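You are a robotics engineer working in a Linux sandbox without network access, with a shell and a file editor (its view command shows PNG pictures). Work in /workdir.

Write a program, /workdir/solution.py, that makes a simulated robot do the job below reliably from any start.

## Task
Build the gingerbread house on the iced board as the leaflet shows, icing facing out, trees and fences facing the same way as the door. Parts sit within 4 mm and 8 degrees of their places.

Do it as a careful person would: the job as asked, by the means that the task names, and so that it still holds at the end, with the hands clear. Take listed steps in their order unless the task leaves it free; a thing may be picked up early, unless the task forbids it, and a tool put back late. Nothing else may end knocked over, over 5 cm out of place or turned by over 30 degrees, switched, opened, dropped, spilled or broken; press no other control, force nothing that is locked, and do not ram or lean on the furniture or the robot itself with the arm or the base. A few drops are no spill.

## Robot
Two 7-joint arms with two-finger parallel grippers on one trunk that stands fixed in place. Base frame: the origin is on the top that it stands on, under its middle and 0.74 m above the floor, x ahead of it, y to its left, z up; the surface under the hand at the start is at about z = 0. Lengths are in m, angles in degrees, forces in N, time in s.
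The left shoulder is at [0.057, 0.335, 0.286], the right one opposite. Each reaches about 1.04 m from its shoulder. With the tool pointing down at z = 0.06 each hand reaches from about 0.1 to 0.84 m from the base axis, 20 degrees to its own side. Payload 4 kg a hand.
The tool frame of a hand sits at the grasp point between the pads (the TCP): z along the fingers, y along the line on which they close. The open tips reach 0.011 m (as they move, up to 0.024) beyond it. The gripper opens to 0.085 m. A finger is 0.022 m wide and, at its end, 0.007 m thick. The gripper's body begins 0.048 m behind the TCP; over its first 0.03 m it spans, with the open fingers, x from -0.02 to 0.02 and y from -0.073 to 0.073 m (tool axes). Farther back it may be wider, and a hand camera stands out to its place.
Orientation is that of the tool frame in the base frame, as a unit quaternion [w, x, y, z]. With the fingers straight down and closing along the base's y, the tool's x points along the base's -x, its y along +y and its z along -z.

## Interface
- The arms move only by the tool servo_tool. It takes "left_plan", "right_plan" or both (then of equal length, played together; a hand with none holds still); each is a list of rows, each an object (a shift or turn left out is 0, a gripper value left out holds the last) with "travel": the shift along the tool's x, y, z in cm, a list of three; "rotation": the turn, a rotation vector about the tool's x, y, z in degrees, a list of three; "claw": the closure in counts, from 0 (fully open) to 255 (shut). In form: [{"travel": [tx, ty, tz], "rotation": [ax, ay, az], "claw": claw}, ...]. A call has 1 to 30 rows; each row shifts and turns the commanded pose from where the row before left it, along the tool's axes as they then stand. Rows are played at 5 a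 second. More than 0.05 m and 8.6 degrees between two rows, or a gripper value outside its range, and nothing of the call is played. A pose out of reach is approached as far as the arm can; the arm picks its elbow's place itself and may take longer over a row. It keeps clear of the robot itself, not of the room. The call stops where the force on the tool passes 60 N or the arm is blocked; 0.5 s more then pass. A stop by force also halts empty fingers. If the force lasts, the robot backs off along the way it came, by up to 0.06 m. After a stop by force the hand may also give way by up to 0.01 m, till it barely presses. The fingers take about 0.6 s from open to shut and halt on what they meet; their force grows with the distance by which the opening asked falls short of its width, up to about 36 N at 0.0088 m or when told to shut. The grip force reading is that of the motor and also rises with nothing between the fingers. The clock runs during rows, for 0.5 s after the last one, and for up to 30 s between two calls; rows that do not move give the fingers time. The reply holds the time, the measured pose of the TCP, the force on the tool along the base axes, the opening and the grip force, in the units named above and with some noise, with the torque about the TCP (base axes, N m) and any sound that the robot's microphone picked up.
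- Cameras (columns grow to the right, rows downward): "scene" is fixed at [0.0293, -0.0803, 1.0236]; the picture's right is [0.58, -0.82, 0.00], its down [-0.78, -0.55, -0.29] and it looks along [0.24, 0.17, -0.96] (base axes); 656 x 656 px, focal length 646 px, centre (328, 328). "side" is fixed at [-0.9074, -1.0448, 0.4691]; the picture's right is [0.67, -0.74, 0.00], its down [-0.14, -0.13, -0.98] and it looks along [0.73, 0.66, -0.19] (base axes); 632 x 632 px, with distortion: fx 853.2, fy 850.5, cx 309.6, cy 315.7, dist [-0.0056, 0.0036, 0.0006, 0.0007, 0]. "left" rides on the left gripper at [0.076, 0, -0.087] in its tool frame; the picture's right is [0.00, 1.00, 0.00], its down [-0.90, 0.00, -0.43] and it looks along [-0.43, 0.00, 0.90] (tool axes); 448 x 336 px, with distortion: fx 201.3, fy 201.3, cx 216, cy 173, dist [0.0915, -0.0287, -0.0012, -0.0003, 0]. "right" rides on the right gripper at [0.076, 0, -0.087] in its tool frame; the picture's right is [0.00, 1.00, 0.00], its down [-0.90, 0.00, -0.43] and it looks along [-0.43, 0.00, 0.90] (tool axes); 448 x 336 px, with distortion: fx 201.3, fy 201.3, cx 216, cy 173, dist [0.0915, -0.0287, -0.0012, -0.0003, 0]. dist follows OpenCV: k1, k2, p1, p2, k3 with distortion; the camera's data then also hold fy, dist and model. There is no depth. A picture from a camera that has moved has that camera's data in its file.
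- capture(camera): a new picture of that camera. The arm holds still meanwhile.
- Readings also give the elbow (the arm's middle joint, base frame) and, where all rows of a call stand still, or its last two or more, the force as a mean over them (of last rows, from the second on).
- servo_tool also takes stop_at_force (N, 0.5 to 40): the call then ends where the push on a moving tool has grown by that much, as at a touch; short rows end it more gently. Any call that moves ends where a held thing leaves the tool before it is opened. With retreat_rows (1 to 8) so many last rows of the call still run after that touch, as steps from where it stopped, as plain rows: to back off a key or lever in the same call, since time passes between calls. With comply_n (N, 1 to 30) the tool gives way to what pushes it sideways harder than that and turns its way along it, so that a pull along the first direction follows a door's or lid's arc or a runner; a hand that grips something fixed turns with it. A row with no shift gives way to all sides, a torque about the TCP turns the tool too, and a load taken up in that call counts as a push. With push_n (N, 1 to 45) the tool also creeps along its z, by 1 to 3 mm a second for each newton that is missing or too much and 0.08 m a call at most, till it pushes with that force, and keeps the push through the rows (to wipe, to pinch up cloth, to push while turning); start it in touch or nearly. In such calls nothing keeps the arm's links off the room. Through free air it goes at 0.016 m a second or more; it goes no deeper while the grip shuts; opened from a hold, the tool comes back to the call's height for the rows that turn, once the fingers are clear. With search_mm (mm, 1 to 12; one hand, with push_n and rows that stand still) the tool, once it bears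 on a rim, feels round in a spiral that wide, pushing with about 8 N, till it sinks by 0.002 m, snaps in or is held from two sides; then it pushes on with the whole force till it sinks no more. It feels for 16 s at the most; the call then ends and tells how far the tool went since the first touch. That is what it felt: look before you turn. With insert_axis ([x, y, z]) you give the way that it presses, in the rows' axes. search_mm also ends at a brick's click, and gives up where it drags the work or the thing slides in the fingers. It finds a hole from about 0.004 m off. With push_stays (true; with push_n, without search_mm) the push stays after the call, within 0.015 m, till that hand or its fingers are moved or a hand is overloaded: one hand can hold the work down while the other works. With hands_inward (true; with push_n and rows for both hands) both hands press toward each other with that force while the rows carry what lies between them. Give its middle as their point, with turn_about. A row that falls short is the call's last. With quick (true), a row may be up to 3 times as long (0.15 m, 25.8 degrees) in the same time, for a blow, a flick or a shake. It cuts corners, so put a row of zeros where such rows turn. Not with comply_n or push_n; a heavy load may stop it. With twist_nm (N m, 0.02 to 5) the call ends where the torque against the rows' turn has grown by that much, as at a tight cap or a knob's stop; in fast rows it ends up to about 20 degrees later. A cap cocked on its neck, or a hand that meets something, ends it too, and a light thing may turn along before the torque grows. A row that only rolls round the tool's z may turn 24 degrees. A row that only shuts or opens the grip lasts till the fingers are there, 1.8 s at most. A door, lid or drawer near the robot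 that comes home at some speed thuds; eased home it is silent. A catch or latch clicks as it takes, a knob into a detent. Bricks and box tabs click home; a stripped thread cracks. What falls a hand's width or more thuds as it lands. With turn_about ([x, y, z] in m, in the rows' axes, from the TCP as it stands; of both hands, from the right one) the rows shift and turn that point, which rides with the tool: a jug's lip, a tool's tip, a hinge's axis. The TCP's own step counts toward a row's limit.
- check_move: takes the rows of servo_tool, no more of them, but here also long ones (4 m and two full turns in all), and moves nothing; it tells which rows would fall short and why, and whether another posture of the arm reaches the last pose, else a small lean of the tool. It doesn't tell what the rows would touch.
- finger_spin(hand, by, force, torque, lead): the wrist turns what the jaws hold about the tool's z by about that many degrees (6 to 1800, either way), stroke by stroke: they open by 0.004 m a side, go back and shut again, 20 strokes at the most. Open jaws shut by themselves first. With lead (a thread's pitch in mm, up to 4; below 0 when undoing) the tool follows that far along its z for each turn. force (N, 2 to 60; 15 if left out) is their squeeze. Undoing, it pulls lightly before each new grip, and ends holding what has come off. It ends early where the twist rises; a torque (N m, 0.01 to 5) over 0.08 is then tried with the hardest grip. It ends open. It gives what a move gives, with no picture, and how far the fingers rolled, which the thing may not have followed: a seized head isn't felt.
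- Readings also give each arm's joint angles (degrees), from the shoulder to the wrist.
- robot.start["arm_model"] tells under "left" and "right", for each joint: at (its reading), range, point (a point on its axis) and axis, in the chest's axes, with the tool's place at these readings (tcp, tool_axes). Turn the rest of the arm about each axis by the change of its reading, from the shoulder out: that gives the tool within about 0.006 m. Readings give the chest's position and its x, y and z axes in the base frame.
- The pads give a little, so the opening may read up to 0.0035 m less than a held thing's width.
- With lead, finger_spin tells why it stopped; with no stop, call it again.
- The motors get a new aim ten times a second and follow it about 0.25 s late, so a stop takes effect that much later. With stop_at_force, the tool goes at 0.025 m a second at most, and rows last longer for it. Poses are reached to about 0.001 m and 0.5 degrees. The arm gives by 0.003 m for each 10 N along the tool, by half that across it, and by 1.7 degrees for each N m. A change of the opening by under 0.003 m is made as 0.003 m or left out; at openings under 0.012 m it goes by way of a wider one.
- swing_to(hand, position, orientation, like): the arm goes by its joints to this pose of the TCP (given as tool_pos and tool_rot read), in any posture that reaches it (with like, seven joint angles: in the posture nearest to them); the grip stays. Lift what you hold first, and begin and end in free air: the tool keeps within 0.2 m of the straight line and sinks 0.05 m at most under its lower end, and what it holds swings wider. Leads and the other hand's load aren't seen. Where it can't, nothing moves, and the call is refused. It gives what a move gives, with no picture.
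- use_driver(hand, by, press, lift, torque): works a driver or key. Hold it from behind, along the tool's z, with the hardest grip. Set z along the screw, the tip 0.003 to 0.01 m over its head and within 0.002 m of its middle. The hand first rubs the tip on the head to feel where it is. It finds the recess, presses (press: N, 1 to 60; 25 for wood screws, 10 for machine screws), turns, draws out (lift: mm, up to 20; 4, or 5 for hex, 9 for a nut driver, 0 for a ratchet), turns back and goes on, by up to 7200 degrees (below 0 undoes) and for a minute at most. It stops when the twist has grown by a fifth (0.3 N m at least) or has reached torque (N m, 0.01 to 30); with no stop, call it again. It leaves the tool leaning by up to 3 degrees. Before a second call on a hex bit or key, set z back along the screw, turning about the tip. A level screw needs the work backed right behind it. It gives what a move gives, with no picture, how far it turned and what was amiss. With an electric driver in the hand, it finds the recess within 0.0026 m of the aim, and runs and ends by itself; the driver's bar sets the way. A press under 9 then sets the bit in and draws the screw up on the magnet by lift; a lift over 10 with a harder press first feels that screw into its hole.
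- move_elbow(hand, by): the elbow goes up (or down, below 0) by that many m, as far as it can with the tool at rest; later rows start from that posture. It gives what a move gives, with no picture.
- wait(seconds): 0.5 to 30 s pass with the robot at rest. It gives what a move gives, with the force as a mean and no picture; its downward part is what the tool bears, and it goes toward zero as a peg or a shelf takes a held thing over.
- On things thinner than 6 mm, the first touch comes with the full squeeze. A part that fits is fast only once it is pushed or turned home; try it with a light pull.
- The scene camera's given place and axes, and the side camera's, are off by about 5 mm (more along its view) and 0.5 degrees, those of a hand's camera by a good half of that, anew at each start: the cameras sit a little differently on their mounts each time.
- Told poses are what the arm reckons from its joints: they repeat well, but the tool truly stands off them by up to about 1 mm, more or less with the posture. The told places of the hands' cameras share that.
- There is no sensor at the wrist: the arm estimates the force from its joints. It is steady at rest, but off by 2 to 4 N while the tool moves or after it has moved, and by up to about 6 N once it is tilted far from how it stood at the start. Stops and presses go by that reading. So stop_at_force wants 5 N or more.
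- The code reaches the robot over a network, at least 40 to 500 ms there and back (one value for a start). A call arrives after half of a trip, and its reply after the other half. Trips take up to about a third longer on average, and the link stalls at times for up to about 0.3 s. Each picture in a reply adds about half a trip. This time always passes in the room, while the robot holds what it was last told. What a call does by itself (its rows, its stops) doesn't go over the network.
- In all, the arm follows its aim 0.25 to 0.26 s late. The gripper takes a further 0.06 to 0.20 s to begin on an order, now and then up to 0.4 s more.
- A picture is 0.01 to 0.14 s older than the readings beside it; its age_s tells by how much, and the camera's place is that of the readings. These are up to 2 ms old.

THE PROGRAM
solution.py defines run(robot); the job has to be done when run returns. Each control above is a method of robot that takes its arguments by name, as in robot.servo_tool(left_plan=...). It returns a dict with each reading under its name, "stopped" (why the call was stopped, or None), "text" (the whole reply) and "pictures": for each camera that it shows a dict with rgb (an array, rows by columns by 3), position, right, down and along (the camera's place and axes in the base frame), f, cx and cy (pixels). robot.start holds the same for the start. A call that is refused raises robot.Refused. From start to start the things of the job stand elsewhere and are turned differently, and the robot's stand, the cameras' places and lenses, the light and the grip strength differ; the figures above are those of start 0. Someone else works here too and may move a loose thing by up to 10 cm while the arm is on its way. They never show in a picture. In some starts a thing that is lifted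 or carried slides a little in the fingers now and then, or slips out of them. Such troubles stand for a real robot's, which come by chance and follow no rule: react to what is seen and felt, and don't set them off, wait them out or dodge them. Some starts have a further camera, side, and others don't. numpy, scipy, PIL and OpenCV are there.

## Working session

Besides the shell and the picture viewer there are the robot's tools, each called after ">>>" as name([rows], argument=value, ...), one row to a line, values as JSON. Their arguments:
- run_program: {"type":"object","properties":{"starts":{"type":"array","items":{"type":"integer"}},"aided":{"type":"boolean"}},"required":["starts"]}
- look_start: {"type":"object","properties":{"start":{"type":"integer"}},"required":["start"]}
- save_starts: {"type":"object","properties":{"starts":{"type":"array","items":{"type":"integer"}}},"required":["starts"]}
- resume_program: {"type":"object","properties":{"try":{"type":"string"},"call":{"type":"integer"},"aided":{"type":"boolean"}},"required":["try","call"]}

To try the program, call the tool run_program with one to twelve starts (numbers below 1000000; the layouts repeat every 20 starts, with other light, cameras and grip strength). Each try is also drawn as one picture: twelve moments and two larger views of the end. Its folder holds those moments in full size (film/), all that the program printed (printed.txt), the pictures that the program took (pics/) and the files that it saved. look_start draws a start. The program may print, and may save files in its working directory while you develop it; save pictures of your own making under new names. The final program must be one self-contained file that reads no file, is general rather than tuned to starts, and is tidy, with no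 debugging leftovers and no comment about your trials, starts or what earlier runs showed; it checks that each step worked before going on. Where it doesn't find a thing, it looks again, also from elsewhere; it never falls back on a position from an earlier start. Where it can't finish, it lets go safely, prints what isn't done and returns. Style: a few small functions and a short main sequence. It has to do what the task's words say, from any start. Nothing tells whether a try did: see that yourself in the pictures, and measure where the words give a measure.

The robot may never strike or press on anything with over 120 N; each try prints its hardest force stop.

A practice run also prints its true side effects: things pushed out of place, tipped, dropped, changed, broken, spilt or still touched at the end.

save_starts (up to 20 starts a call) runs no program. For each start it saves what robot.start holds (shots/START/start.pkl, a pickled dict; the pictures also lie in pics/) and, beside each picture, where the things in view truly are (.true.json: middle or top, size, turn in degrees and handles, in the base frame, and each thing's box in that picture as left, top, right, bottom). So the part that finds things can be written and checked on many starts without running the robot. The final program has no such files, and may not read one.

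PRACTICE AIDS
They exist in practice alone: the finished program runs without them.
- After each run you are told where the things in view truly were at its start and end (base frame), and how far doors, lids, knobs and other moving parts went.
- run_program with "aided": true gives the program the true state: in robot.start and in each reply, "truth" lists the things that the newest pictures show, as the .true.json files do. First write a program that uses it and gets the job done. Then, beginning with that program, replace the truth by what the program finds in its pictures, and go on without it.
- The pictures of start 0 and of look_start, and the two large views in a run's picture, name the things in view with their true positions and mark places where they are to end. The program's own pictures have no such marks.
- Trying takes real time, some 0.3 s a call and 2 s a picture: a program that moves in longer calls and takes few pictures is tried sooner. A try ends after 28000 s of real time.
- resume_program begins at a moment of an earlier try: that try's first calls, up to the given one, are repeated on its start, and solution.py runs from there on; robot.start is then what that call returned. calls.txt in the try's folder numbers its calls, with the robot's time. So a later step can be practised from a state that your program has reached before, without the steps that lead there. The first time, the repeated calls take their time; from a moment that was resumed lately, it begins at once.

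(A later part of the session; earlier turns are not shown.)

```bash
cd /workdir; cat dev/p5_plan.py
```

```text
# ---------------------------------------------------------------- the leaflet, and how to carry out a step of it

@dataclass(eq=False)
class Way:
    """A piece's poses from its seat: down to just over it, and then into the mouth of its slot."""
    approach: list
    dip: list

    def turned(self, T):
        """The same way for a piece that is turned by T in its seat."""
        return Way(*[list(inv(T) @ np.array(poses) @ T) for poses in (self.approach, self.dip)])


@dataclass(eq=False)
class Step:
    """A piece's seat on the board, the ways that lead there, and the turns that leave it alike."""
    name: str
    part: Part
    seat: np.ndarray
    ways: list
    turns: tuple = (0,)
    door: bool = False
    aside: bool = False


def up(mm, heading=0):
    return shift(z=mm * MM) @ turn("z", heading)


def corner_first(half_length, tilt):
    """Ways that dip one corner into the slot and slide it to the end, so that the other corner must fit."""
    def pose(side, along, height, share):
        corner = side * half_length * MM
        return shift(corner + side * along * MM, 0, height * MM) @ turn("y", side * tilt * share) @ shift(-corner)

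    return [Way([pose(s, -2.2, 38, 1), pose(s, -2.2, 17, 1)],
                [pose(s, -2.2, 14, 1), pose(s, -2.2, 9.3, 1), pose(s, 1.2, 9.3, 1), pose(s, 1.8, 6.5, 0), up(6)])
            for s in (1, -1)]


def leaflet_steps():
    def slot(x, y, heading=0):
        return shift(x * MM, y * MM, -12 * MM) @ turn("z", heading)

    def roof(side):
        return slot(0, 35, 90 - 90 * side) @ shift(52 * MM, 0, 61 * MM) @ turn("y", 40) @ shift(x=-34.2 * MM) @ turn("z", 90)

    between_gables = [Way([up(85, a), up(40, a), up(40), up(18)], [up(14), up(8)]) for a in (25, -25)]
    uphill = shift(y=3 * MM)
    down_to_hooks = [Way([uphill @ up(30), uphill @ up(12)], [uphill @ up(4), uphill @ up(1.5), up(1.5)])]
    sides = (("left", -1), ("right", 1))
    return [Step("door gable", GABLE, slot(0, -10), corner_first(45, 3.5), door=True),
            Step("window gable", GABLE, slot(0, 80, 180), corner_first(45, 3.5)),
            *[Step(f"{name} wall", WALL, slot(41.5 * s, 35, 90 * s), between_gables) for name, s in sides],
            *[Step(f"{name} roof slab", SLAB, roof(s), down_to_hooks, (0, 180)) for name, s in sides],
            Step("chimney", CHIMNEY, slot(0, 35) @ up(103), [Way([up(35), up(10)], [up(5), up(3)])], (0, 180)),
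            *[Step(f"{name} tree", TREE, slot(66 * s, -52), corner_first(9, 13)) for name, s in sides],
            Step("lollipop", LOLLIPOP, slot(26, -52), [Way([up(40), up(18)], [up(14), up(8)])], tuple(range(0, 360, 15))),
            *[Step(f"{name} fence", FENCE, slot(52 * s, -94), corner_first(30, 5)) for name, s in sides]]


@dataclass(eq=False)
class Plan:
    """held: the piece in the tool frame; seat and way as in a step; above: the shift by which the piece is lifted;
    q_pick, q_seat and q_entry: joint angles over the piece, at its seat and over its seat."""
    cost: float
    arm: Arm
    held: np.ndarray
    width: float
    seat: np.ndarray
    way: Way
    q_pick: np.ndarray
    q_seat: np.ndarray
    q_entry: np.ndarray = None
    above: np.ndarray = None


def tilt_of(T):
    """The angle between a pose's z and the vertical."""
    return np.degrees(np.arccos(abs(T[..., 2, 2]).clip(max=1)))


def grasps(piece, holds, bumps):
    """The tool poses that take these holds of a piece, each with the width there and how awkward it is."""
    ground = 0.018 if carry(piece.pose, piece.shape.skin)[:, 2].min() > 0.009 else 0.0
    for grip in holds:
        reach = reach_of_tips(grip.width)
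        tips = [(a, b * grip.width / 2, reach) for a in (-0.011, 0.011) for b in (-1, 1)]
        for flip, lean in product((0, 180), grip.leans):
            G = grip.pose @ turn("y", lean) @ turn("z", flip) @ shift(z=0.011 - reach)
            G = piece.pose @ shift(z=max(0, grip.floor - carry(G, tips)[:, 2].min())) @ G
            G = shift(z=max(0, ground + 1.5 * MM - carry(G, tips)[:, 2].min())) @ G
            failed = sum(norm((G - bump)[:3, 3]) < 0.015 and abs(G[:3, 1] @ bump[:3, 1]) > 0.9 for bump in bumps)
            if G[2, 2] < -0.45:
                yield G, grip.width, grip.cost + (tilt_of(G) / 28) ** 2 + 4 * failed


def opening(width, to_take):
    """How far the fingers open to take a piece, or to let it go."""
    return min(width + (0.016 if to_take else 0.006), 0.08)


def tightness(arm, poses, q, gap, piece):
    """The cost of how near the arm comes to other things at these poses: infinite if it would touch them."""
    room, balls = arm.room, arm.outline(poses, q, gap)
    free = min(distance_from(room.fixed + room.pieces(piece), balls, False), arm.off_itself(poses, q),
               arm.off_other(poses, q, True) - 0.01)
    if min(free, distance_from([room.board], balls)) < 0.4 * MM:
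        return np.inf
    return 3 * ramp(free, 0.015, 0) + min(6.0, ramp(room.off_clutter(balls), 0.01, 0).sum() / 40)


def lift_for(room, piece, grasp, width):
    """The shift that lifts a piece free: straight up or, from under something, back along the fingers; or None."""
    skin = carry(piece.pose, piece.shape.skin)
    lowest = carry(grasp, gripper(round(opening(width, True) / MM)).skin)[:, 2].min()
    height = max(skin[:, 2].max() + 0.018 - lowest, 0.035)
    for way in [UP] if piece.shape.flat else [UP, grasp[:3, 2] / grasp[2, 2]]:
        if distance_from(room.fixed, np.insert(skin[::5] + height * way, 3, 0.004, 1)) > 0:
            return shift(*height * way)
    return None


def work_out(plan, piece):
    """Complete a plan by the moves at both ends, and add to its cost; tells whether they can be made."""
    arm, room = plan.arm, plan.arm.room
    grasp = piece.pose @ inv(plan.held)
    plan.above = lift_for(room, piece, grasp, plan.width)
    if plan.above is None:
        return False
    pick = np.array([grasp, *between(grasp, plan.above @ grasp, 6)])
    place = room.board.pose @ plan.seat @ np.array([np.eye(4), plan.way.dip[1], *plan.way.approach[::-1]]) @ inv(plan.held)
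    q_pick, q_place = arm.follow(plan.q_pick, pick), arm.follow(plan.q_seat, place)
    if q_pick is None or q_place is None:
        return False
    plan.q_pick, plan.q_entry = q_pick[-1], q_place[-1]
    plan.cost += tightness(arm, place, q_place, opening(plan.width, False), piece)
    if plan.cost < np.inf:
        plan.cost += tightness(arm, pick, q_pick, opening(plan.width, True), piece)
    return plan.cost < np.inf


def can_carry(plan, piece):
    arm, room = plan.arm, plan.arm.room
    start = plan.above @ piece.pose @ inv(plan.held)
    entry = room.board.pose @ plan.seat @ plan.way.approach[0] @ inv(plan.held)
    with room.without(piece), arm.supposing(plan.width):
        return arm.route(start, plan.q_pick, entry, plan.q_entry, Body(piece.shape, plan.held), alone=True) is not None


def plans(arms, step, piece):
    """The ways to bring a piece to its seat with one grasp, best first. A wall's iced side is left to the other hand."""
    board, rough, done = arms[0].room.board.pose, [], []
    holds = piece.shape.holds + piece.shape.makeshifts * step.aside
    tools, widths, awkward = map(np.array, zip(*grasps(piece, holds, arms[0].room.bumps)))
    held = inv(tools) @ piece.pose
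    for arm in arms:
        q_pick, pick_cost = arm.kin.postures(tools)
        options = [(i, step.seat @ turn("z", a)) for i in np.flatnonzero(np.isfinite(pick_cost)) for a in step.turns]
        options = [(i, seat) for i, seat in options if (seat @ inv(held[i]))[2, 2] < -0.25]
        if options:
            seated = np.array([board @ seat @ inv(held[i]) for i, seat in options])
            for (i, seat), tilt, q, cost in zip(options, tilt_of(seated), *arm.kin.postures(seated)):
                cost += pick_cost[i] + awkward[i] + (tilt / 45) ** 2 + abs(q - q_pick[i]).max() / 150
                cost += 1.5 * (piece.shape is WALL and (board @ seat)[1, 1] * arm.stand[0, 1] < 0)
                ways = [way.turned(inv(step.seat) @ seat) for way in step.ways]
                rough += [Plan(cost, arm, held[i], widths[i], seat, way, q_pick[i], q) for way in ways]
    rough = sorted((plan for plan in rough if plan.cost < 20), key=lambda plan: plan.cost)
    while rough or done:
        best = min(done, key=lambda plan: plan.cost, default=None)
        if rough and (best is None or rough[0].cost < best.cost):
            plan = rough.pop(0)
            if work_out(plan, piece):
                done.append(plan)
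        else:
            done.remove(best)
            if can_carry(best, piece):
                yield best


def facing(arm, target, across):
    """Postures from which an arm's camera sees a point, those first that are near and look along a direction."""
    q, lenses = arm.kin.repertoire
    sight = target - lenses[:, :3, 3]
    x, y, z = np.einsum("nij,ni->jn", lenses[:, :3, :3], sight)
    distance = norm(sight, axis=1)
    keep = np.flatnonzero((abs(x) < 0.65 * z) & (abs(y + 0.2 * z) < 0.32 * z) & (abs(distance - 0.27) < 0.11))
    keep = keep[np.argsort(distance[keep] / (0.3 + abs(unit(sight[keep]) @ across)) + 0.01 * arm.kin.strain(q[keep]))]
    return lenses[keep] @ inv(LENS), q[keep]


def lookouts(plan, load):
    """Poses and joint angles from which the other hand sees the load's place when poised and its height when seated.

    Those come first that leave the least doubt.
    """
    worker, watcher, room, part = plan.arm, plan.arm.other, plan.arm.room, load.shape
    poses = [room.board.pose @ plan.seat @ T for T in (plan.way.approach[0], plan.way.approach[-1], np.eye(4))]
    tools = np.array(poses) @ inv(load.pose)
    tools = np.r_[tools, [tools[2] @ shift(z=-0.04)]]
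    bulk = worker.balls(tools, worker.kin.solve(tools, [plan.q_entry] * 4)[0], plan.width)
    keep_off = np.concatenate([*bulk, worker.stand, load_balls(tools[:3], load)])
    hands = [Body(gripper(round(plan.width / MM)), tool) for tool in tools]
    known = [prior_for(part, play_in_hand(load)) + insight(worker.imagine(tools[i], [hands[i]]), part, poses[i], room)
             for i in (1, 2)]

    def doubt(tool):
        shots = [watcher.imagine(tool, [hands[i], Body(gripper(85), tool)], bulk[i, 9:-4]) for i in (1, 2)]
        total = [before + insight(shot, part, T, room) for before, shot, T in zip(known, shots, poses[1:])]
        first, last = np.sqrt(np.diagonal(inv(total), axis1=1, axis2=2))
        return norm(first * [1, 1, 1, 0.03, 0.03, 0]) + norm(last * [0, 0, 1, 0, 0.015, 0])

    def is_free(tool, q):
        balls = watcher.balls([tool], q[None], OPEN)[0, 1:]
        return ball_gap(balls, keep_off) > 0.012 and room.clearance(balls) > 0.015 and watcher.off_itself([tool], q[None]) > 0.015

    free = (found for found in zip(*facing(watcher, carry(poses[1], part.middle), tools[1][:3, 1])) if is_free(*found))
    return sorted(islice(free, 60), key=lambda found: doubt(found[0]))


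def detours(arms, step, piece):
    """Steps that lay a piece down in a free place from where one grasp brings it to its seat, with their costs."""
    room, part = arms[0].room, piece.shape
    spots = [np.array([[x, y, 0.02, 0.03]]) for x in np.arange(0.14, 0.5, 0.05) for y in np.arange(-0.35, 0.36, 0.05)]
    with room.without(piece):
        spots = [s[0, :3] for s in spots if min(distance_from(room.bodies(), s, False), room.off_clutter(s)[0]) > 0.04]
    rest = np.eye(4) if part.flat else part.rest
    rise = [inv(rest) @ up(mm) @ rest for mm in (40, 10, 5)]
    for spot in sorted(spots, key=lambda spot: norm(spot - piece.middle))[:24:2]:
        for heading in range(0, 360, 60):
            pose = shift(*spot[:2]) @ turn("z", heading) @ shift(*-carry(rest, part.middle) * [1, 1, 0]) @ rest
            aside = Step(f"{step.name} laid aside", part, inv(room.board.pose) @ pose, [Way(rise[:1], rise[1:])], aside=True)
            first = next(plans(arms, aside, piece), None)
            with room.without(piece):
                second = first and next(plans(arms, step, Body(part, pose)), None)
            if second:
                yield first.cost + second.cost, aside
```

```bash
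cd /workdir; cat dev/p6_work.py
```

```text
# ---------------------------------------------------------------- the work

SEARCH = [(0, 0), (0, 0), (0, 1.1), (0, -1.1), (1, 0), (-1, 0), (1, 1.5), (-1, -1.5), (-1, 1.5), (1, -1.5)]
STICK_SEARCH = [(0.75 * k ** 0.5 * np.cos(2.4 * k), 0.4 * k ** 0.5 * np.sin(2.4 * k)) for k in range(32)]


def choose(site, step):
    """The loose piece that suits a step, after a close look at it."""
    seat = (site.room.board.pose @ step.seat)[:3, 3]
    for piece in sorted((p for p in site.room.loose if p.shape is step.part), key=lambda p: norm(p.middle - seat)):
        if not piece.shape.flat:
            site.refit(piece, site.close_view(piece.middle, 0.24, 0, 12), 0.5)
            return piece
        if site.shows_door(piece) == step.door:
            return piece
    raise Trouble(f"no {step.name} is to be found")


def reach_for(site, step, piece):
    """Bring a hand over a piece in a way that suits the step, and tell that way."""
    for plan in islice(plans(site.arms, step, piece), 20):
        say("  plan", plan.arm.side, "cost %.1f" % plan.cost, "tilt %.0f" % tilt_of(piece.pose @ inv(plan.held)), show(plan.held), plan.q_pick.round(), plan.q_entry.round())  # DEV
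        plan.arm.clear_the_way()
        plan.arm.fingers(opening(plan.width, True))
        if plan.arm.travel(plan.above @ piece.pose @ inv(plan.held), plan.q_pick):
            return plan
    raise Trouble(f"no hand can take the {piece.shape.name}")


def take(site, step, piece):
    """Pick a piece up in a way that suits the step, and tell that way."""
    plan = reach_for(site, step, piece)
    arm, above = plan.arm, plan.above
    site.refit(piece, arm.look(), [0, 1, 0, 0, 0, 1] if piece.shape.flat else 0.8)
    grasp = piece.pose @ inv(plan.held)
    if arm.glide(above @ grasp, grasp, stop_at_force=9):
        site.room.bumps.append(grasp)
        raise Trouble(f"the fingers met something beside the {piece.shape.name}")
    state(arm, "around")  # DEV
    if piece.shape is LOLLIPOP:
        arm.fingers(plan.width - (9 if plan.width < 0.03 else 3) * MM)
    else:
        arm.pinch(plan.width)
    state(arm, "shut")  # DEV
    if not arm.holding() or abs(arm.gap - plan.width) > 2 * MM:
        raise Trouble(f"the fingers missed the {piece.shape.name}")
    arm.load, arm.source = Body(piece.shape, plan.held), (piece.pose, plan.q_pick)
    site.room.loose.remove(piece)
    arm.move(above @ grasp, step=0.008)
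    state(arm, "lifted")  # DEV
    return plan


def let_go(arm):
    """Open the fingers a little, and for the lollipop as much more as there is room for; then draw them back."""
    piece, arm.load = Body(arm.load.shape, arm.tool @ arm.load.pose), None
    wider = [arm.gap + mm * MM for mm in (12, 10, 8) if piece.shape is LOLLIPOP]
    wider = [gap for gap in wider if distance_from(arm.room.bodies(), arm.outline([arm.tool], arm.q[None], gap)) > 0.4 * MM]
    arm.room.loose.append(piece)
    arm.fingers(max([opening(arm.gap, False), *wider]))
    state(arm, "open")  # DEV
    depth = reach_of_tips(arm.gap) - carry(inv(arm.tool) @ piece.pose, piece.shape.skin)[:, 2].min()
    arm.move(arm.aim @ shift(z=-min(depth + 0.012, 0.06)), step=0.002 if piece.shape is LOLLIPOP else 0.012)
    return piece


def lay_down(arm, pose, q):
    """Set the load down at a pose away from the board; q: about the joint angles over it."""
    goal = pose @ inv(arm.load.pose)
    above = shift(z=0.04) @ goal
    if not arm.travel(above, arm.kin.solve(above[None], [q])[0][0]):
        raise Trouble(f"there is no way to lay the {arm.load.shape.name} down")
    arm.glide(shift(z=0.5 * MM) @ goal, stop_at_force=6)
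    let_go(arm)


def tool_for(plan, offset):
    """The tool pose that has the load at this offset from its seat."""
    return plan.arm.room.board.pose @ plan.seat @ offset @ inv(plan.arm.load.pose)


def watch(plan):
    """Bring the other hand to where it best sees the load go in."""
    watcher = plan.arm.other
    watcher.fingers(OPEN)
    for tool, q in lookouts(plan, plan.arm.load):
        if watcher.travel(tool, q):
            say("  watch", (tool @ LENS)[:3, 3] - plan.arm.tool[:3, 3], q.round())  # DEV
            return
    say("  watch doubt 9.99")  # DEV


def check_load(site, plan):
    """Measure how the load sits in the hand; tells how high its foot's higher end is over the seat."""
    arm, load = plan.arm, plan.arm.load
    if not arm.holding():
        raise Trouble(f"the {load.shape.name} has slipped out")
    if load.shape.flat:
        load.pose = plan.held @ motion(twist_of(inv(plan.held) @ load.pose) * [1, 0, 1, 0, 1, 0])
    pose = site.regard(arm, Body(load.shape, arm.tool @ load.pose), play_in_hand(load))
    load.pose, offset = inv(arm.tool) @ pose, inv(site.room.board.pose @ plan.seat) @ pose
    say("    at", show(offset), "F", arm.reply[arm.side + "_wrist_force"], "grip", arm.grip)  # DEV
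    return carry(offset, load.shape.skin[load.shape.skin[:, 2] < MM])[:, 2].max()


def seat_load(site, plan, aside):
    """One go at bringing the load from just over its seat right down into it; tells whether it got there."""
    arm, sunk = plan.arm, plan.arm.load.shape.sunk
    poised, *dip = [tool_for(plan, aside @ T) for T in plan.way.dip]
    arm.settle(poised)
    state(arm, "poised")  # DEV
    ahead = shift(*(arm.aim - poised)[:3, 3])
    arm.glide(*[ahead @ T for T in dip], step=0.002, stop_at_force=7)
    state(arm, "in")  # DEV
    if sunk and check_load(site, plan) > sunk - 1.8 * MM:
        return False
    for _ in range(2):
        offset = inv(site.room.board.pose @ plan.seat) @ arm.tool @ arm.load.pose
        level = motion(twist_of(offset) * [0, 0, 0, 0, -arm.load.shape.flat, 0])
        goal = tool_for(plan, shift(z=0.2 * MM - offset[2, 3]) @ offset @ level)
        arm.glide(goal @ inv(arm.tool) @ arm.aim, step=0.003, stop_at_force=7)
        state(arm, "seated")  # DEV
        if check_load(site, plan) < (2.2 if sunk else 3.2) * MM:
            return True
    return False


def put(site, plan):
    """Carry the load to its seat, watched by the other hand, and leave it there; tells how it then stands."""
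    arm, part = plan.arm, plan.arm.load.shape
    if not arm.travel(tool_for(plan, plan.way.approach[0]), plan.q_entry):
        raise Trouble(f"there is no way for the {part.name}")
    state(arm, "entry")  # DEV
    watch(plan)
    check_load(site, plan)
    arm.move(*[tool_for(plan, T) for T in plan.way.approach], stop_at_force=9)
    for x, y in STICK_SEARCH if part is LOLLIPOP else SEARCH:
        check_load(site, plan)
        if seat_load(site, plan, shift(x * MM, y * MM)):
            piece = let_go(arm)
            piece.pose = site.regard(arm, piece, spread(2, 3))
            return piece
        say("  MISSED")  # DEV
        height = (inv(site.room.board.pose @ plan.seat) @ arm.tool @ arm.load.pose)[2, 3]
        arm.move(shift(z=part.sunk + 0.009 - height) @ arm.aim, tool_for(plan, plan.way.approach[-1]), step=0.006)
    raise Trouble(f"the {part.name} does not go into its place")


def sits(site, step, piece, strictly=True):
    """Whether a piece stands in the seat of a step: strictly, with a margin for errors of measurement."""
    seats = [site.room.board.pose @ step.seat @ turn("z", a) for a in step.turns]
    offset = min((inv(seat) @ piece.pose for seat in seats), key=lambda T: apart(np.eye(4), T)[1])
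    distance = norm(carry(offset, step.part.middle) - step.part.middle)
    angle = apart(np.eye(4), offset)[1]
    if step.part is LOLLIPOP:
        angle = np.degrees(norm(carry(offset, LOLLIPOP.ball)[:2]) / LOLLIPOP.ball[2])
    say("  PLACED", step.name, "%.1f mm %.1f deg" % (distance / MM, angle), show(offset))  # DEV
    if strictly:
        return distance < 3.2 * MM and angle < (2.5 if step.part is LOLLIPOP else 6)
    return distance < 4 * MM and angle < 8


def can_take(site, step, piece):
    return next(plans(site.arms, step, piece), None) is not None


def lay_aside(site, step, piece):
    """Lay a piece down where a hand can take it as the step needs it."""
    _, aside = min(islice(detours(site.arms, step, piece), 5), key=lambda found: found[0], default=(0, None))
    if not aside:
        raise Trouble(f"no hand can take the {step.part.name}")
    plan = take(site, aside, piece)
    lay_down(plan.arm, site.room.board.pose @ aside.seat, plan.q_entry)


def set_in_place(site, step, piece):
    """Bring a piece to its seat, and set it anew while it does not sit well and can be taken again."""
    for _ in range(3):
        piece = put(site, take(site, step, piece))
        if sits(site, step, piece) or not can_take(site, step, piece):
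            break
    return piece


def carry_out(site, step, piece=None):
    """Do a step with this piece, or with one that suits it unless that is in its seat already."""
    if piece is None:
        piece = choose(site, step)
        if sits(site, step, piece, strictly=False):
            return site.room.build_in(piece, step)
        if not can_take(site, step, piece):
            lay_aside(site, step, piece)
            piece = choose(site, step)
    piece = set_in_place(site, step, piece)
    if not sits(site, step, piece, strictly=False):
        raise Trouble(f"the {step.name} does not stay in its place")
    site.room.build_in(piece, step)


def clear_hands(site):
    """Put back what a hand still holds, and take both hands out of the way."""
    for arm in sorted(site.arms, key=lambda arm: arm.load is not None):
        if arm.load and arm.holding():
            arm.glide(shift(z=0.03) @ arm.aim, step=0.01)
            lay_down(arm, *arm.source)
        elif arm.load or arm.gap < 0.07:
            arm.load = None
            arm.fingers(opening(arm.gap, False))
            arm.glide(shift(z=0.05) @ arm.aim, step=0.012)
        arm.park()


def straighten(site, piece):
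    """Set a leaning piece upright by closing the fingers loosely round it."""
    piece.pose = site.room.board.pose @ piece.step.seat
    plan = reach_for(site, piece.step, piece)
    arm, above = plan.arm, plan.arm.aim
    arm.fingers(0.04)
    site.true_up([arm.look()], site.room.pieces())
    arm.move(piece.pose @ inv(plan.held), stop_at_force=6)
    for gap in (0.02, 0.013, plan.width + 1.3 * MM, 0.03):
        arm.fingers(gap)
        state(arm, "straighten")  # DEV
    arm.move(above)


def leans(piece):
    return piece.shape.flat and piece.shape is not WALL and np.radians(tilt_of(piece.pose)) * piece.shape.middle[2] > 2 * MM


def put_right(site, steps):
    """Look over what these steps have built: straighten what leans, and set anew what has left its place."""
    room = site.room
    for _ in range(3):
        for step in steps:
            if not any(piece.step is step for piece in room.built):
                carry_out(site, step)
        unseen = site.look_over()
        amiss = [p for p in room.built if leans(p) or not (p.shape.flat or sits(site, p.step, p))]
        amiss = [p for p in amiss if p not in unseen and can_take(site, p.step, p)]
        if not unseen + amiss:
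            return
        say("  AMISS", [p.step.name for p in unseen], [p.step.name for p in amiss])  # DEV
        for piece in amiss:
            if piece.shape.flat:
                straighten(site, piece)
            else:
                room.built.remove(piece)
                room.loose.append(piece)
                carry_out(site, piece.step, piece)
        for piece in unseen:
            find_again(site, piece)


def find_again(site, piece):
    """If a piece that is not seen in its place turns up elsewhere, bring it back."""
    room = site.room
    others = sum(other.shape is piece.shape for other in room.loose)
    room.built.remove(piece)
    site.survey(0.0)
    strays = [other for other in room.loose if other.shape is piece.shape and not overlap(other, piece)]
    if len(strays) > others:
        carry_out(site, piece.step)
    else:
        room.loose = [other for other in room.loose if not overlap(other, piece)]
        room.built.append(piece)


def attempt(site, name, action, *arguments):
    """Do something, looking round anew after each trouble; tells whether it is done."""
    for offset in (0.0, 0.03, -0.03, 0.015, -0.015, 0.045):
        try:
            if not site.surveyed:
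                site.first_survey(offset)
            elif not site.up_to_date:
                clear_hands(site)
                site.survey(offset)
            site.up_to_date = True
            action(site, *arguments)
            return True
        except (Trouble, site.robot.Refused) as trouble:
            print(f"{name}: {trouble}")
            say("TROUBLE", trouble)  # DEV
            site.up_to_date = False
    return False


def build(site, steps):
    for done, step in enumerate(steps):
        say("STEP", step.name)  # DEV
        save_state(site)  # DEV
        if step.name == "left roof slab":
            attempt(site, "gables", put_right, steps[:done])
        if not attempt(site, step.name, carry_out, step):
            return
        say("  TRUE", audit(site))  # DEV
    attempt(site, "house", put_right, steps)


def run(robot):
    robot = wrap(robot)  # DEV
    site, steps = Site(robot), leaflet_steps()
    begin(site, steps)  # DEV
    try:
        build(site, steps)
        clear_hands(site)
    except (Trouble, robot.Refused) as trouble:
        print(trouble)
    finally:  # DEV
        dump(site)  # DEV
    done = [piece.step for piece in site.room.built if sits(site, piece.step, piece, strictly=False)]
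    undone = [step.name for step in steps if step not in done]
    print("Not done: " + ", ".join(undone) if undone else "The house is built.")
```

View /workdir/runs/052_start115/film.png

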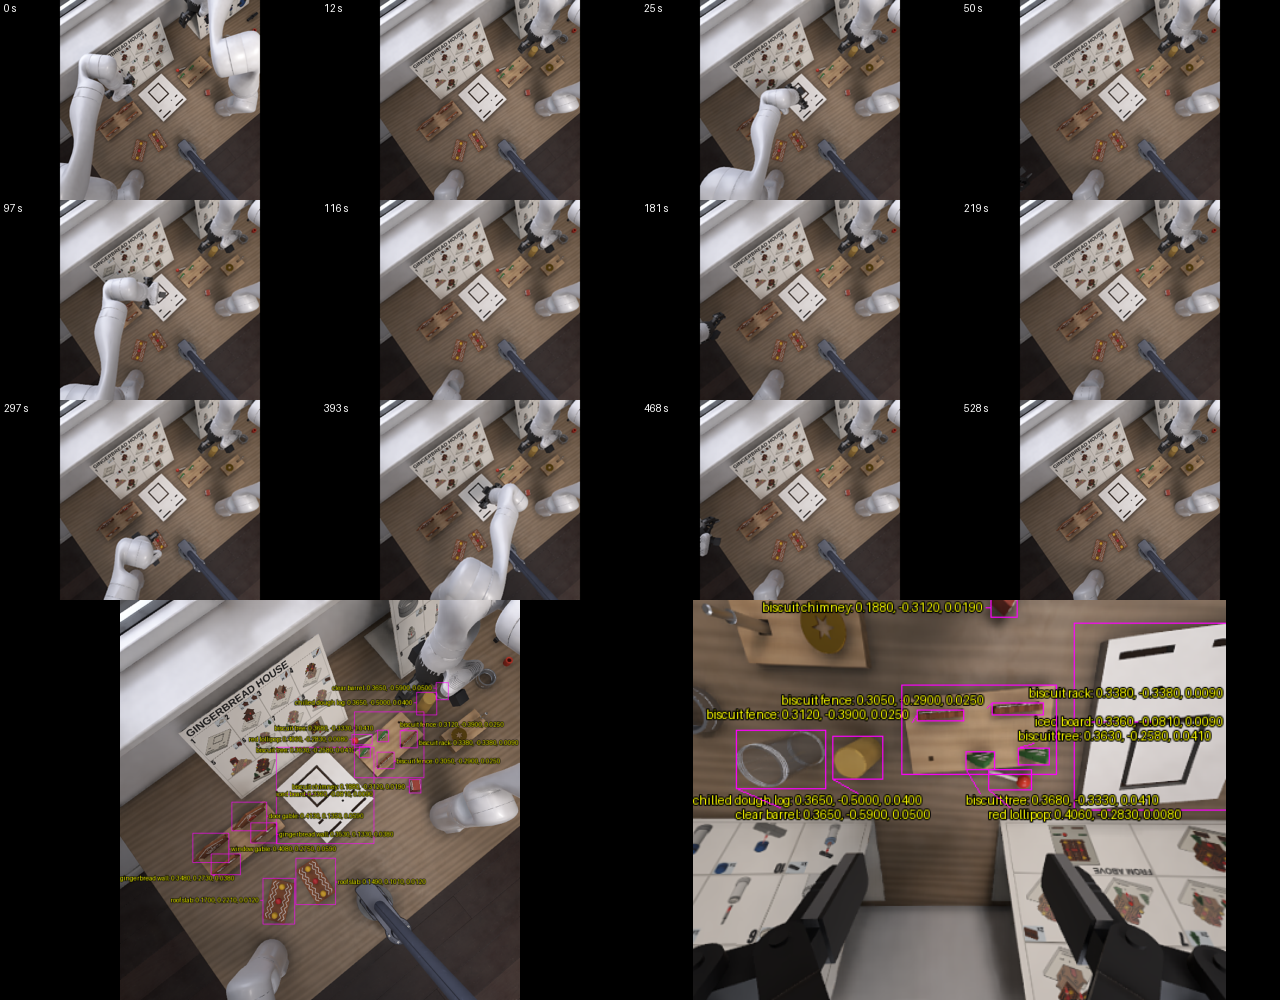

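```bash
cd /workdir; head -30 runs/052_start115/calls.txt | cut -c1-260; cat dev/p3_arm.py
```

```text
1 1.8 s capture
2 3.2 s servo_tool
3 5.0 s servo_tool
4 5.1 s capture
5 5.2 s capture
6 8.1 s swing_to
7 10.7 s swing_to
8 11.5 s capture
9 19.7 s swing_to
10 25.1 s swing_to
11 25.2 s capture
12 28.0 s swing_to
13 28.1 s capture
14 39.7 s swing_to
15 39.8 s capture
16 42.8 s swing_to
17 42.9 s capture
18 45.1 s swing_to
19 45.2 s capture
20 50.2 s swing_to
21 50.3 s capture
22 53.9 s swing_to
23 54.0 s capture
24 56.1 s swing_to
25 88.9 s swing_to
26 91.7 s swing_to
27 91.8 s capture
28 93.5 s servo_tool
29 97.0 s swing_to
30 98.4 s servo_tool


# ---------------------------------------------------------------- arms

class Trouble(Exception):
    """A step did not go as it should."""


LENS = frame(np.column_stack([[0, 1, 0], unit([-0.902, 0, -0.431]), unit([-0.431, 0, 0.902])]), (0.076, 0, -0.087))
HAND_BALLS = np.array([(0.084, 0, -0.103, 0.03), (0.06, 0, -0.12, 0.025), (-0.04, 0, -0.11, 0.028), (0, 0, -0.12, 0.046),
                       (0.055, 0.025, -0.165, 0.032), (0.055, -0.025, -0.165, 0.032)])
OPEN = 0.085


def between(A, B, count):
    """Poses along the straight line from A to B."""
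    spin = twist_of(inv(A) @ B)[3:]
    return np.array([frame(A[:3, :3] @ Rotation.from_rotvec(spin * t).as_matrix(), A[:3, 3] + t * (B - A)[:3, 3])
                     for t in np.arange(1, count + 1) / count])


def viewpoint(target, distance, heading, tilt, roll):
    """The tool pose whose camera looks at a point toward a heading, tilted from straight down."""
    sight = turn("z", heading) @ turn("y", -tilt) @ DOWN @ turn("z", 90 + roll) @ shift(z=-distance)
    return shift(*target) @ sight @ turn("x", -13) @ inv(LENS)


class Kinematics:
    def __init__(self, model, chest):
        self.at, self.limits = np.array(model["at"]), np.array(model["range"])
        self.points, self.axes = np.array(model["point"]) + chest, unit(model["axis"])
        self.tool = frame(np.array(model["tool_axes"]).T, model["tcp"] + chest)
        self.repertoire = self.low_postures(300000)

    def low_postures(self, count):
        """Of so many postures drawn at random, the easy ones that have the camera low over the table, with its poses."""
        draw = np.random.default_rng(0)
        q = draw.uniform([-70, -20, 0, 15, 0, 0, -165], [105, 85, 0, 142, 0, 0, 165], (count, 7))
        q[:, [2, 4, 5]] = draw.normal(0, [25, 45, 40], (count, 3))
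        q[:, 5] += 180 - q[:, 1] - q[:, 3]
        lenses = np.concatenate([self.chain(some)[2] for some in np.array_split(q, 30)]) @ LENS
        keep = (abs(lenses[:, 2, 3] - 0.2) < 0.12) & (self.slack(q).min(1) > 10)
        return q[keep], lenses[keep]

    def chain(self, q):
        """The joints' places and axes and the tool's pose, for rows of joint angles."""
        R, t, points, axes = np.tile(np.eye(3), (len(q), 1, 1)), np.zeros((len(q), 3)), [], []
        for point, axis, angle in zip(self.points, self.axes, np.radians(q - self.at).T[..., None, None]):
            points.append(R @ point + t)
            axes.append(R @ axis)
            K = np.cross(axis, np.eye(3)).T
            R = R @ (np.eye(3) + np.sin(angle) * K + (1 - np.cos(angle)) * (K @ K))
            t = points[-1] - R @ point
        tool = np.tile(np.eye(4), (len(q), 1, 1))
        tool[:, :3, :3], tool[:, :3, 3] = R, t
        return np.stack(points, 1), np.stack(axes, 1), tool @ self.tool

    def solve(self, goals, q, rounds=25):
        """Joint angles near q that reach the goals, and which of them do."""
        q = np.array(q, float)
        for _ in range(rounds):
            points, axes, tool = self.chain(q)
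            error = np.c_[(goals - tool)[:, :3, 3], 0.15 * np.cross(tool[:, :3, :3], goals[:, :3, :3], axis=1).sum(2)]
            J = np.concatenate([np.cross(axes, tool[:, None, :3, 3] - points), 0.3 * axes], 2)
            step = np.degrees(J @ np.linalg.solve(J.transpose(0, 2, 1) @ J + 1e-4 * np.eye(6), error[..., None]))[..., 0]
            q += step / (abs(step).max(1, keepdims=True) / 20).clip(1)
            q[:, 1::2] = q[:, 1::2].clip(*self.limits[1::2].T)
        return q, (norm(error, axis=1) < 0.5 * MM) & ((tool * goals)[:, :3, :3].sum((1, 2)) > 2)

    def slack(self, q):
        return np.minimum(q - self.limits[:, 0], self.limits[:, 1] - q)

    def strain(self, q):
        """How awkward postures are: near the joints' ends, twisted, or with a low elbow."""
        slack = self.slack(q)
        cost = (((35 - slack).clip(0) / 25) ** 2).sum(1) + 0.3 * ((q[:, [2, 4]] / 90) ** 2).sum(1)
        cost += ((0.55 - self.chain(q)[0][:, 3, 2]).clip(0) / 0.1) ** 2 + ((15 - q[:, 5]).clip(0) / 20) ** 2
        return np.where((slack > [8, 8, 8, 3, 8, 4, 10]).all(1), cost, np.inf)

    def postures(self, goals):
        """For each goal the least awkward joint angles and their strain (infinite if out of reach)."""
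        swivels = np.array([0, 25, -25, 55, -55, 90, -90])
        goals = np.repeat(goals, len(swivels), 0)
        swivel = np.resize(swivels, len(goals))
        wrist = goals[:, :3, 3] - 0.31 * goals[:, :3, 2] - self.points[1]
        q = np.tile([0.0, 25, 0, 100, 0, 60, 0], (len(goals), 1))
        q[:, 0] = np.degrees(np.arctan2(wrist[:, 1], wrist[:, 0])) * self.axes[0, 2] + 0.75 * swivel
        q[:, 2] = swivel
        _, axes, tool = self.chain(q)
        q[:, 6] = np.degrees(np.arctan2((np.cross(tool[:, :3, 0], goals[:, :3, 0]) * axes[:, 6]).sum(1),
                                        (tool[:, :3, 0] * goals[:, :3, 0]).sum(1)))
        q, reached = self.solve(goals, q)
        q = (q + 180) % 360 - 180
        strain = np.where(reached, self.strain(q), np.inf).reshape(-1, len(swivels))
        best = strain.argmin(1)
        return q[best + len(swivels) * np.arange(len(best))], strain.min(1)

    def balls(self, q):
        """Balls (x, y, z, radius) that enclose the upper arm, forearm and wrist."""
        points = self.chain(q)[0]
        parts = [np.insert(points[:, a] + t * (points[:, b] - points[:, a]), 3, radius, 1)
                 for a, b, radius, n in ((1, 3, 0.06, 9), (3, 5, 0.052, 8), (5, 6, 0.048, 6))
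                 for t in np.linspace(0, 1, n)]
        return np.stack(parts, 1)


def hand_balls(tools, gap):
    """Balls that enclose the whole hand, for each tool pose."""
    fingers = [(0, s * (gap / 2 + y), z, r) for s in (-1, 1) for y, z, r in ((0.004, 0.005, 0.02), (0.015, -0.045, 0.035))]
    balls = np.r_[HAND_BALLS, fingers]
    return np.array([np.c_[carry(T, balls[:, :3]), balls[:, 3]] for T in tools])


def load_balls(tools, load):
    """Small balls on a load (a body in the tool frame, or None), for each tool pose."""
    points = [carry(T @ load.pose, load.shape.skin[::5]) for T in tools] if load else [np.zeros((0, 3))]
    return np.insert(np.concatenate(points), 3, 0.002, 1)


def ball_gap(first, second):
    first, second = first.reshape(-1, 1, 4), second.reshape(1, -1, 4)
    return (norm(first[..., :3] - second[..., :3], axis=2) - first[..., 3] - second[..., 3]).min()


class Room:
    """Where everything is known to stand, and the grasps at which a hand met something (bumps).

    Travelling hands keep out of unseen, as loose things may be anywhere in it.
    """

    def __init__(self):
        self.post, self.loose, self.built, self.bumps = Body(POST, np.eye(4)), [], [], []
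        self.fixed, self.board, self.unseen, self.clutter = [self.post], None, None, None

    @property
    def icing(self):
        """The height under which a piece on the board can't be told from its slot."""
        return self.board.pose[2, 3] + 2 * MM

    def pieces(self, but=None):
        return [piece for piece in self.loose + self.built if piece is not but]

    def bodies(self, but=None):
        return [body for body in self.fixed + [self.board] if body] + self.pieces(but)

    @contextmanager
    def without(self, piece):
        lists = self.loose, self.built
        self.loose, self.built = [[p for p in pieces if p is not piece] for pieces in lists]
        yield
        self.loose, self.built = lists

    def build_in(self, piece, step):
        piece.step = step
        self.loose.remove(piece)
        self.built.append(piece)

    def move_board(self, pose):
        for piece in self.built:
            piece.pose = pose @ inv(self.board.pose) @ piece.pose
        self.board.pose = pose

    def off_clutter(self, balls):
        """Each ball's distance from the things that are seen but not known."""
        return self.clutter.query(balls[:, :3], distance_upper_bound=0.12)[0] - balls[:, 3] - 0.005

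    def clearance(self, balls, travelling=False):
        """The least distance between these balls and anything in the room."""
        if travelling or self.clutter is None:
            return distance_from(self.bodies() + [self.unseen] * bool(self.unseen), balls)
        return min(distance_from(self.bodies(), balls), self.off_clutter(balls).min())


def distance_from(bodies, balls, table=True):
    """The least distance, up to 0.05 m, between balls and these bodies or the table."""
    least = min(0.05, (balls[:, 2] - balls[:, 3]).min() if table else 1)
    for body in bodies:
        local = carry(inv(body.pose), balls[:, :3])
        near = norm(np.maximum(body.shape.low - local, local - body.shape.high).clip(0), axis=1) - balls[:, 3] < least
        if near.any():
            least = min(least, (body.shape.distance(local[near]) - balls[near, 3]).min())
    return least


class Arm:
    def __init__(self, robot, side, room):
        self.robot, self.side, self.room = robot, side, room
        self.kin = Kinematics(robot.start["arm_model"][side], np.array(robot.start["chest position"]))
        self.column = np.array([(*self.kin.points[0, :2], z, 0.055 + 0.015 * (z > 0.27)) for z in np.arange(0, 0.72, 0.05)])
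        self.stand = self.column[:6]
        self.camera, self.other, self.load, self.source = Camera(spread(3, 0.4)), None, None, None
        self.note(robot.start)
        self.aim, self.claw = self.tool, 0

    def note(self, reply):
        w, x, y, z = reply[self.side + "_tool_rot"]
        self.tool = frame(Rotation.from_quat([x, y, z, w]).as_matrix(), reply[self.side + "_tool_pos"])
        self.q, self.gap = np.array(reply[self.side + "_joint angles"]), reply[self.side + "_finger_gap"]
        self.grip = reply[self.side + "_finger_force"]
        self.reply = reply  # DEV
        heard(self)  # DEV
        return reply["stopped"]

    @contextmanager
    def supposing(self, gap):
        actual, self.gap = self.gap, gap
        yield
        self.gap = actual

    def hand(self):
        return Body(gripper(round(self.gap / MM)), self.tool)

    def bulk(self):
        """Balls that enclose this arm, its stand and its hand as they are now."""
        return np.r_[self.stand, self.balls([self.tool], self.q[None], self.gap)[0]]

    def outline(self, tools, q, gap):
        """Balls on the arm and the gripper at these poses, with a margin that grows away from the finger tips."""
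        skin = gripper(round(gap / MM)).skin
        margins = 0.05 * (reach_of_tips(gap) - skin[:, 2])
        balls = self.balls(tools, q, gap)[:, :-4].reshape(-1, 4)
        return np.concatenate([balls + [0, 0, 0, 0.004]] + [np.c_[carry(T, skin), margins] for T in tools])

    def off_itself(self, tools, q):
        """The least distance of the hand from its own stand and upper arm at these poses."""
        pairs = zip(hand_balls(tools, self.gap), self.kin.balls(q))
        return min(ball_gap(hand, np.r_[self.stand, links[:7]]) for hand, links in pairs) - 0.005

    def balls(self, tools, q, gap):
        """Balls that enclose the arm and its hand at these poses."""
        return np.concatenate([self.kin.balls(q), hand_balls(tools, gap)], 1)

    def off_other(self, tools, q, parked=False):
        """The least distance at these poses from the other arm, as it is now or when it is parked."""
        return ball_gap(self.balls(tools, q, self.gap), self.other.column if parked else self.other.bulk())

    def clearance(self, tools, q, travelling=False, load=None):
        """The least distance of the arm and its load from the room at these poses."""
        least = min(self.room.clearance(self.outline(tools, q, self.gap), travelling), self.off_itself(tools, q))
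        return min(least, self.room.clearance(load_balls(tools, load))) if load else least

    def glide(self, *goals, step=0.04, **options):
        """Move straight through these poses; tells why the move was stopped, if it was."""
        rows, last = [], self.aim
        for goal in goals:
            distance, angle = apart(last, goal)
            for pose in between(last, goal, int(max(distance / step, angle / 8)) + 1):
                d, last = twist_of(inv(last) @ pose), pose
                rows.append({"travel": (d[:3] * 100).tolist(), "rotation": np.degrees(d[3:]).tolist()})
        for i in range(0, len(rows), 30):
            stopped = self.note(self.robot.servo_tool(**{self.side + "_plan": rows[i:i + 30]}, **options))
            if stopped:
                self.aim = self.tool
                return stopped
        self.aim = goals[-1]
        return None

    def move(self, *goals, **options):
        stopped = self.glide(*goals, **options)
        if stopped:
            raise Trouble(f"the {self.side} arm was stopped: {stopped}")

    def settle(self, goal):
        """Bring the load's foot closely to where this tool pose has it, making up for what the arm falls short."""
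        self.move(shift(*(self.aim - self.tool)[:3, 3] / 2) @ goal)
        for _ in range(3):
            short = ((goal - self.tool) @ self.load.pose)[:3, 3]
            if norm(short) > 0.3 * MM:
                self.move(shift(*0.8 * short) @ self.aim)

    def fingers(self, gap):
        claw = min(round(255 * (1 - gap / OPEN)), 255)
        if claw != self.claw:
            self.claw = claw
            self.note(self.robot.servo_tool(**{self.side + "_plan": [{"claw": claw}]}))

    def pinch(self, width):
        """Close lightly on a brittle thing.

        The fingers often stop short, so they close anew till the grip will do. About a millimetre under the width
        the grip leaps, so they go that far only as a last resort.
        """
        self.fingers(width)
        goes = [(2 / 3, enough) for enough in np.linspace(2.4, 1.2, 10)] + [(mm, 0.8) for mm in (1, 1, 1, 1, 4 / 3, 5 / 3, 2)]
        for k, (under, enough) in enumerate(goes):
            if self.grip > 1.5 and self.gap > width + 0.55 * MM:
                break
            self.fingers(width + (5 + k % 3) * MM)
            self.fingers(width - under * MM)
            say("    pinch", under * MM, self.gap, self.grip)  # DEV
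            if self.grip > enough:
                break

    def holding(self):
        """Whether the fingers press on something; a low reading is taken anew, as a light grip is near the noise."""
        for _ in range(4):
            if self.grip > 0.6:
                return True
            self.note(self.robot.wait(seconds=0.5))
        return False

    def swing(self, tools, way):
        """Go by the joints to the last of these poses, in shorter swings if the whole one is refused."""
        x, y, z, w = Rotation.from_matrix(tools[-1][:3, :3]).as_quat()
        try:
            stopped = self.note(self.robot.swing_to(hand=self.side, position=tools[-1][:3, 3].tolist(),
                                                    orientation=[w, x, y, z], like=way[-1].tolist()))
        except self.robot.Refused:
            say("REFUSED", len(way), self.q, way[-1].round())  # DEV
            if len(way) < 2:
                raise
            half = len(way) // 2
            self.swing(tools[:half], way[:half])
            return self.swing(tools[half:], way[half:])
        self.aim = self.tool if stopped else tools[-1]
        if stopped:
            raise Trouble(f"the {self.side} arm was stopped: {stopped}")

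    def look(self):
        data = self.robot.capture(camera=self.side)["pictures"][self.side]
        shot = Shot(data, self.camera, [self.hand(), self.other.hand()], np.r_[self.bulk()[:15], self.other.bulk()[:-4]])
        keep(shot, self.side)  # DEV
        return shot

    def imagine(self, tool, hands, balls=np.zeros((0, 4))):
        """What a picture from a tool pose would cover, with the grippers and these balls standing as given."""
        shot = Shot(self.robot.start["pictures"][self.side], self.camera, hands, balls)
        shot.told = tool @ LENS
        return shot

    def follow(self, q, poses):
        """The joint angles at these poses when they are reached one by one from q, or None."""
        way = [q]
        for pose in poses:
            q, reached = self.kin.solve(pose[None], way[-1][None], 10)
            if not reached[0] or self.kin.slack(q).min() < 2:
                return None
            way.append(q[0])
        return np.array(way[1:])

    def lifted(self, pose, q, height, load):
        """A clear pose at this height over a pose, if need be drawn toward the middle, and its joint angles; or None."""
        inward = unit([0.3 - pose[0, 3], 0.4 * self.stand[0, 1] - pose[1, 3], 0])
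        for aside in (0, 0.04, 0.08):
            line = between(pose, shift(*(max(0, height - pose[2, 3]) * UP + aside * inward)) @ pose, 4)
            way = self.follow(q, line)
            if way is not None and self.clearance(line[-1:], way[-1:], True, load) > 0.01:
                balls = np.r_[self.outline(line, way, self.gap), load_balls(line, load)]
                if distance_from(self.room.bodies(), balls) > (0.002 if aside else -0.004):
                    return line[-1], way[-1]
        return None

    def between_stops(self, first, last):
        """Tool poses and joint angles on the way by the joints from one stop to the next."""
        way = np.linspace(first[1], last[1], 3 + int(abs(last[1] - first[1]).max() / 7))
        tools = self.kin.chain(way)[2]
        tools[[0, -1]] = first[0], last[0]
        return tools, way

    def is_clear(self, stops, load, alone):
        """Whether the way by these stops has room enough, or about as much as its ends have."""
        tools, way = map(np.concatenate, zip(*map(self.between_stops, stops, stops[1:])))
        ends = tools[[0, -1]], way[[0, -1]]
        least = min(0.002, self.off_other(tools[:1], way[:1], alone) - 0.001)
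        if self.off_other(tools, way, alone) < np.clip(self.off_other(*ends, alone) - 0.004, least, 0.015):
            return False
        return self.clearance(tools, way, True, load) > np.clip(self.clearance(*ends, True, load) - 0.005, 0.008, 0.02)

    def route(self, start, q_start, goal, q_goal, load=None, alone=False):
        """The stops (pose, joint angles) of a clear way between two poses: as low as may be, or else with the arm drawn in."""
        ends = []
        for height in (0, 0.17, 0.2, 0.23, 0.27, 0.32):
            first = self.lifted(start, q_start, height, load)
            last = first and self.lifted(goal, q_goal, height, load)
            if last:
                ends.append((first, last))
                if self.is_clear(ends[-1], load, alone):
                    return ends[-1]
        for (first, last), share, fold in product(ends[::-2], (0.5, 0.75, 0.25, 1, 0), ((0, 104), (20, 85), (-14, 120))):
            q = first[1] + share * (last[1] - first[1])
            q[1:6] = fold[0], 0, fold[1], 0, 180 - sum(fold)
            stops = first, (self.kin.chain(q[None])[2][0], q), last
            if self.is_clear(stops, load, alone):
                return stops
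        return None

    def travel(self, goal, q):
        """Take the hand and its load to a pose; tells whether there was a way."""
        stops = self.route(self.aim, self.q, goal, q, self.load)
        if stops is None:
            return False
        if apart(self.aim, stops[0][0])[0] > 0.003:
            self.move(stops[0][0], step=0.025)
        try:
            for tools, way in map(self.between_stops, stops, stops[1:]):
                legs = 1 + int(norm(np.diff(tools[:, :3, 3], axis=0), axis=1).sum() / 0.45)
                for leg in np.array_split(np.arange(1, len(way)), min(legs, len(way) - 1)):
                    self.swing(tools[leg], way[leg])
        except self.robot.Refused:
            return False
        if apart(self.aim, goal)[0] > 0.001:
            self.move(goal, step=0.025)
        return apart(self.tool, goal)[0] < 0.005

    def go_to_any(self, goals, costs=0.0, margin=0.015):
        """Go to the handiest of these poses that is clear; tells whether there was one."""
        goals = np.array(goals)
        postures, strain = self.kin.postures(goals)
        total = strain + costs + abs(postures - self.q).max(1) / 150
        least = min(0.02, self.other.off_other([self.other.tool], self.other.q[None], True) - 0.005)
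        for i in np.argsort(total)[:np.isfinite(total).sum()][:150]:
            pose, q = goals[[i]], postures[[i]]
            if self.off_other(pose, q) > least and self.clearance(pose, q) > margin and self.travel(pose[0], q[0]):
                return True
        return False

    def view(self, target, distance, heading, tilt, asides=(0, 25, -25, 60, -60, 120, -120, 180), steep=(1, 0.4)):
        """A picture of a point, from as near to this direction as the room allows, or None."""
        options = np.array(list(product((0, 0.05), asides, steep, (0, 90, 180, 270))))
        goals = [viewpoint(target, distance + far, heading + aside, tilt * s, roll) for far, aside, s, roll in options]
        costs = 20 * options[:, 0] + (abs(options[:, 1]) / 60 + 1 - options[:, 2]) * tilt / 20
        sights = [np.linspace([*target, 0], [*(goal @ LENS)[:3, 3], 0], 16) for goal in goals]
        costs += [4 * ramp(distance_from([self.room.post], sight, False), 0.018, 0) for sight in sights]
        return self.look() if self.go_to_any(goals, costs) else None

    def park(self):
        """Go out to the side, clear of the work and of the other arm."""
        side = np.sign(self.kin.points[0, 1])
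        goals = [shift(0.2, 0.6 * side, 0.26) @ turn("z", a) @ DOWN for a in range(0, 360, 45)]
        return apart(self.tool, goals[0])[0] < 0.02 or self.go_to_any(goals)

    def clear_the_way(self):
        """Have the other arm park, if need be after this one; tells whether it has."""
        return self.other.park() or (self.park() and self.other.park())
```

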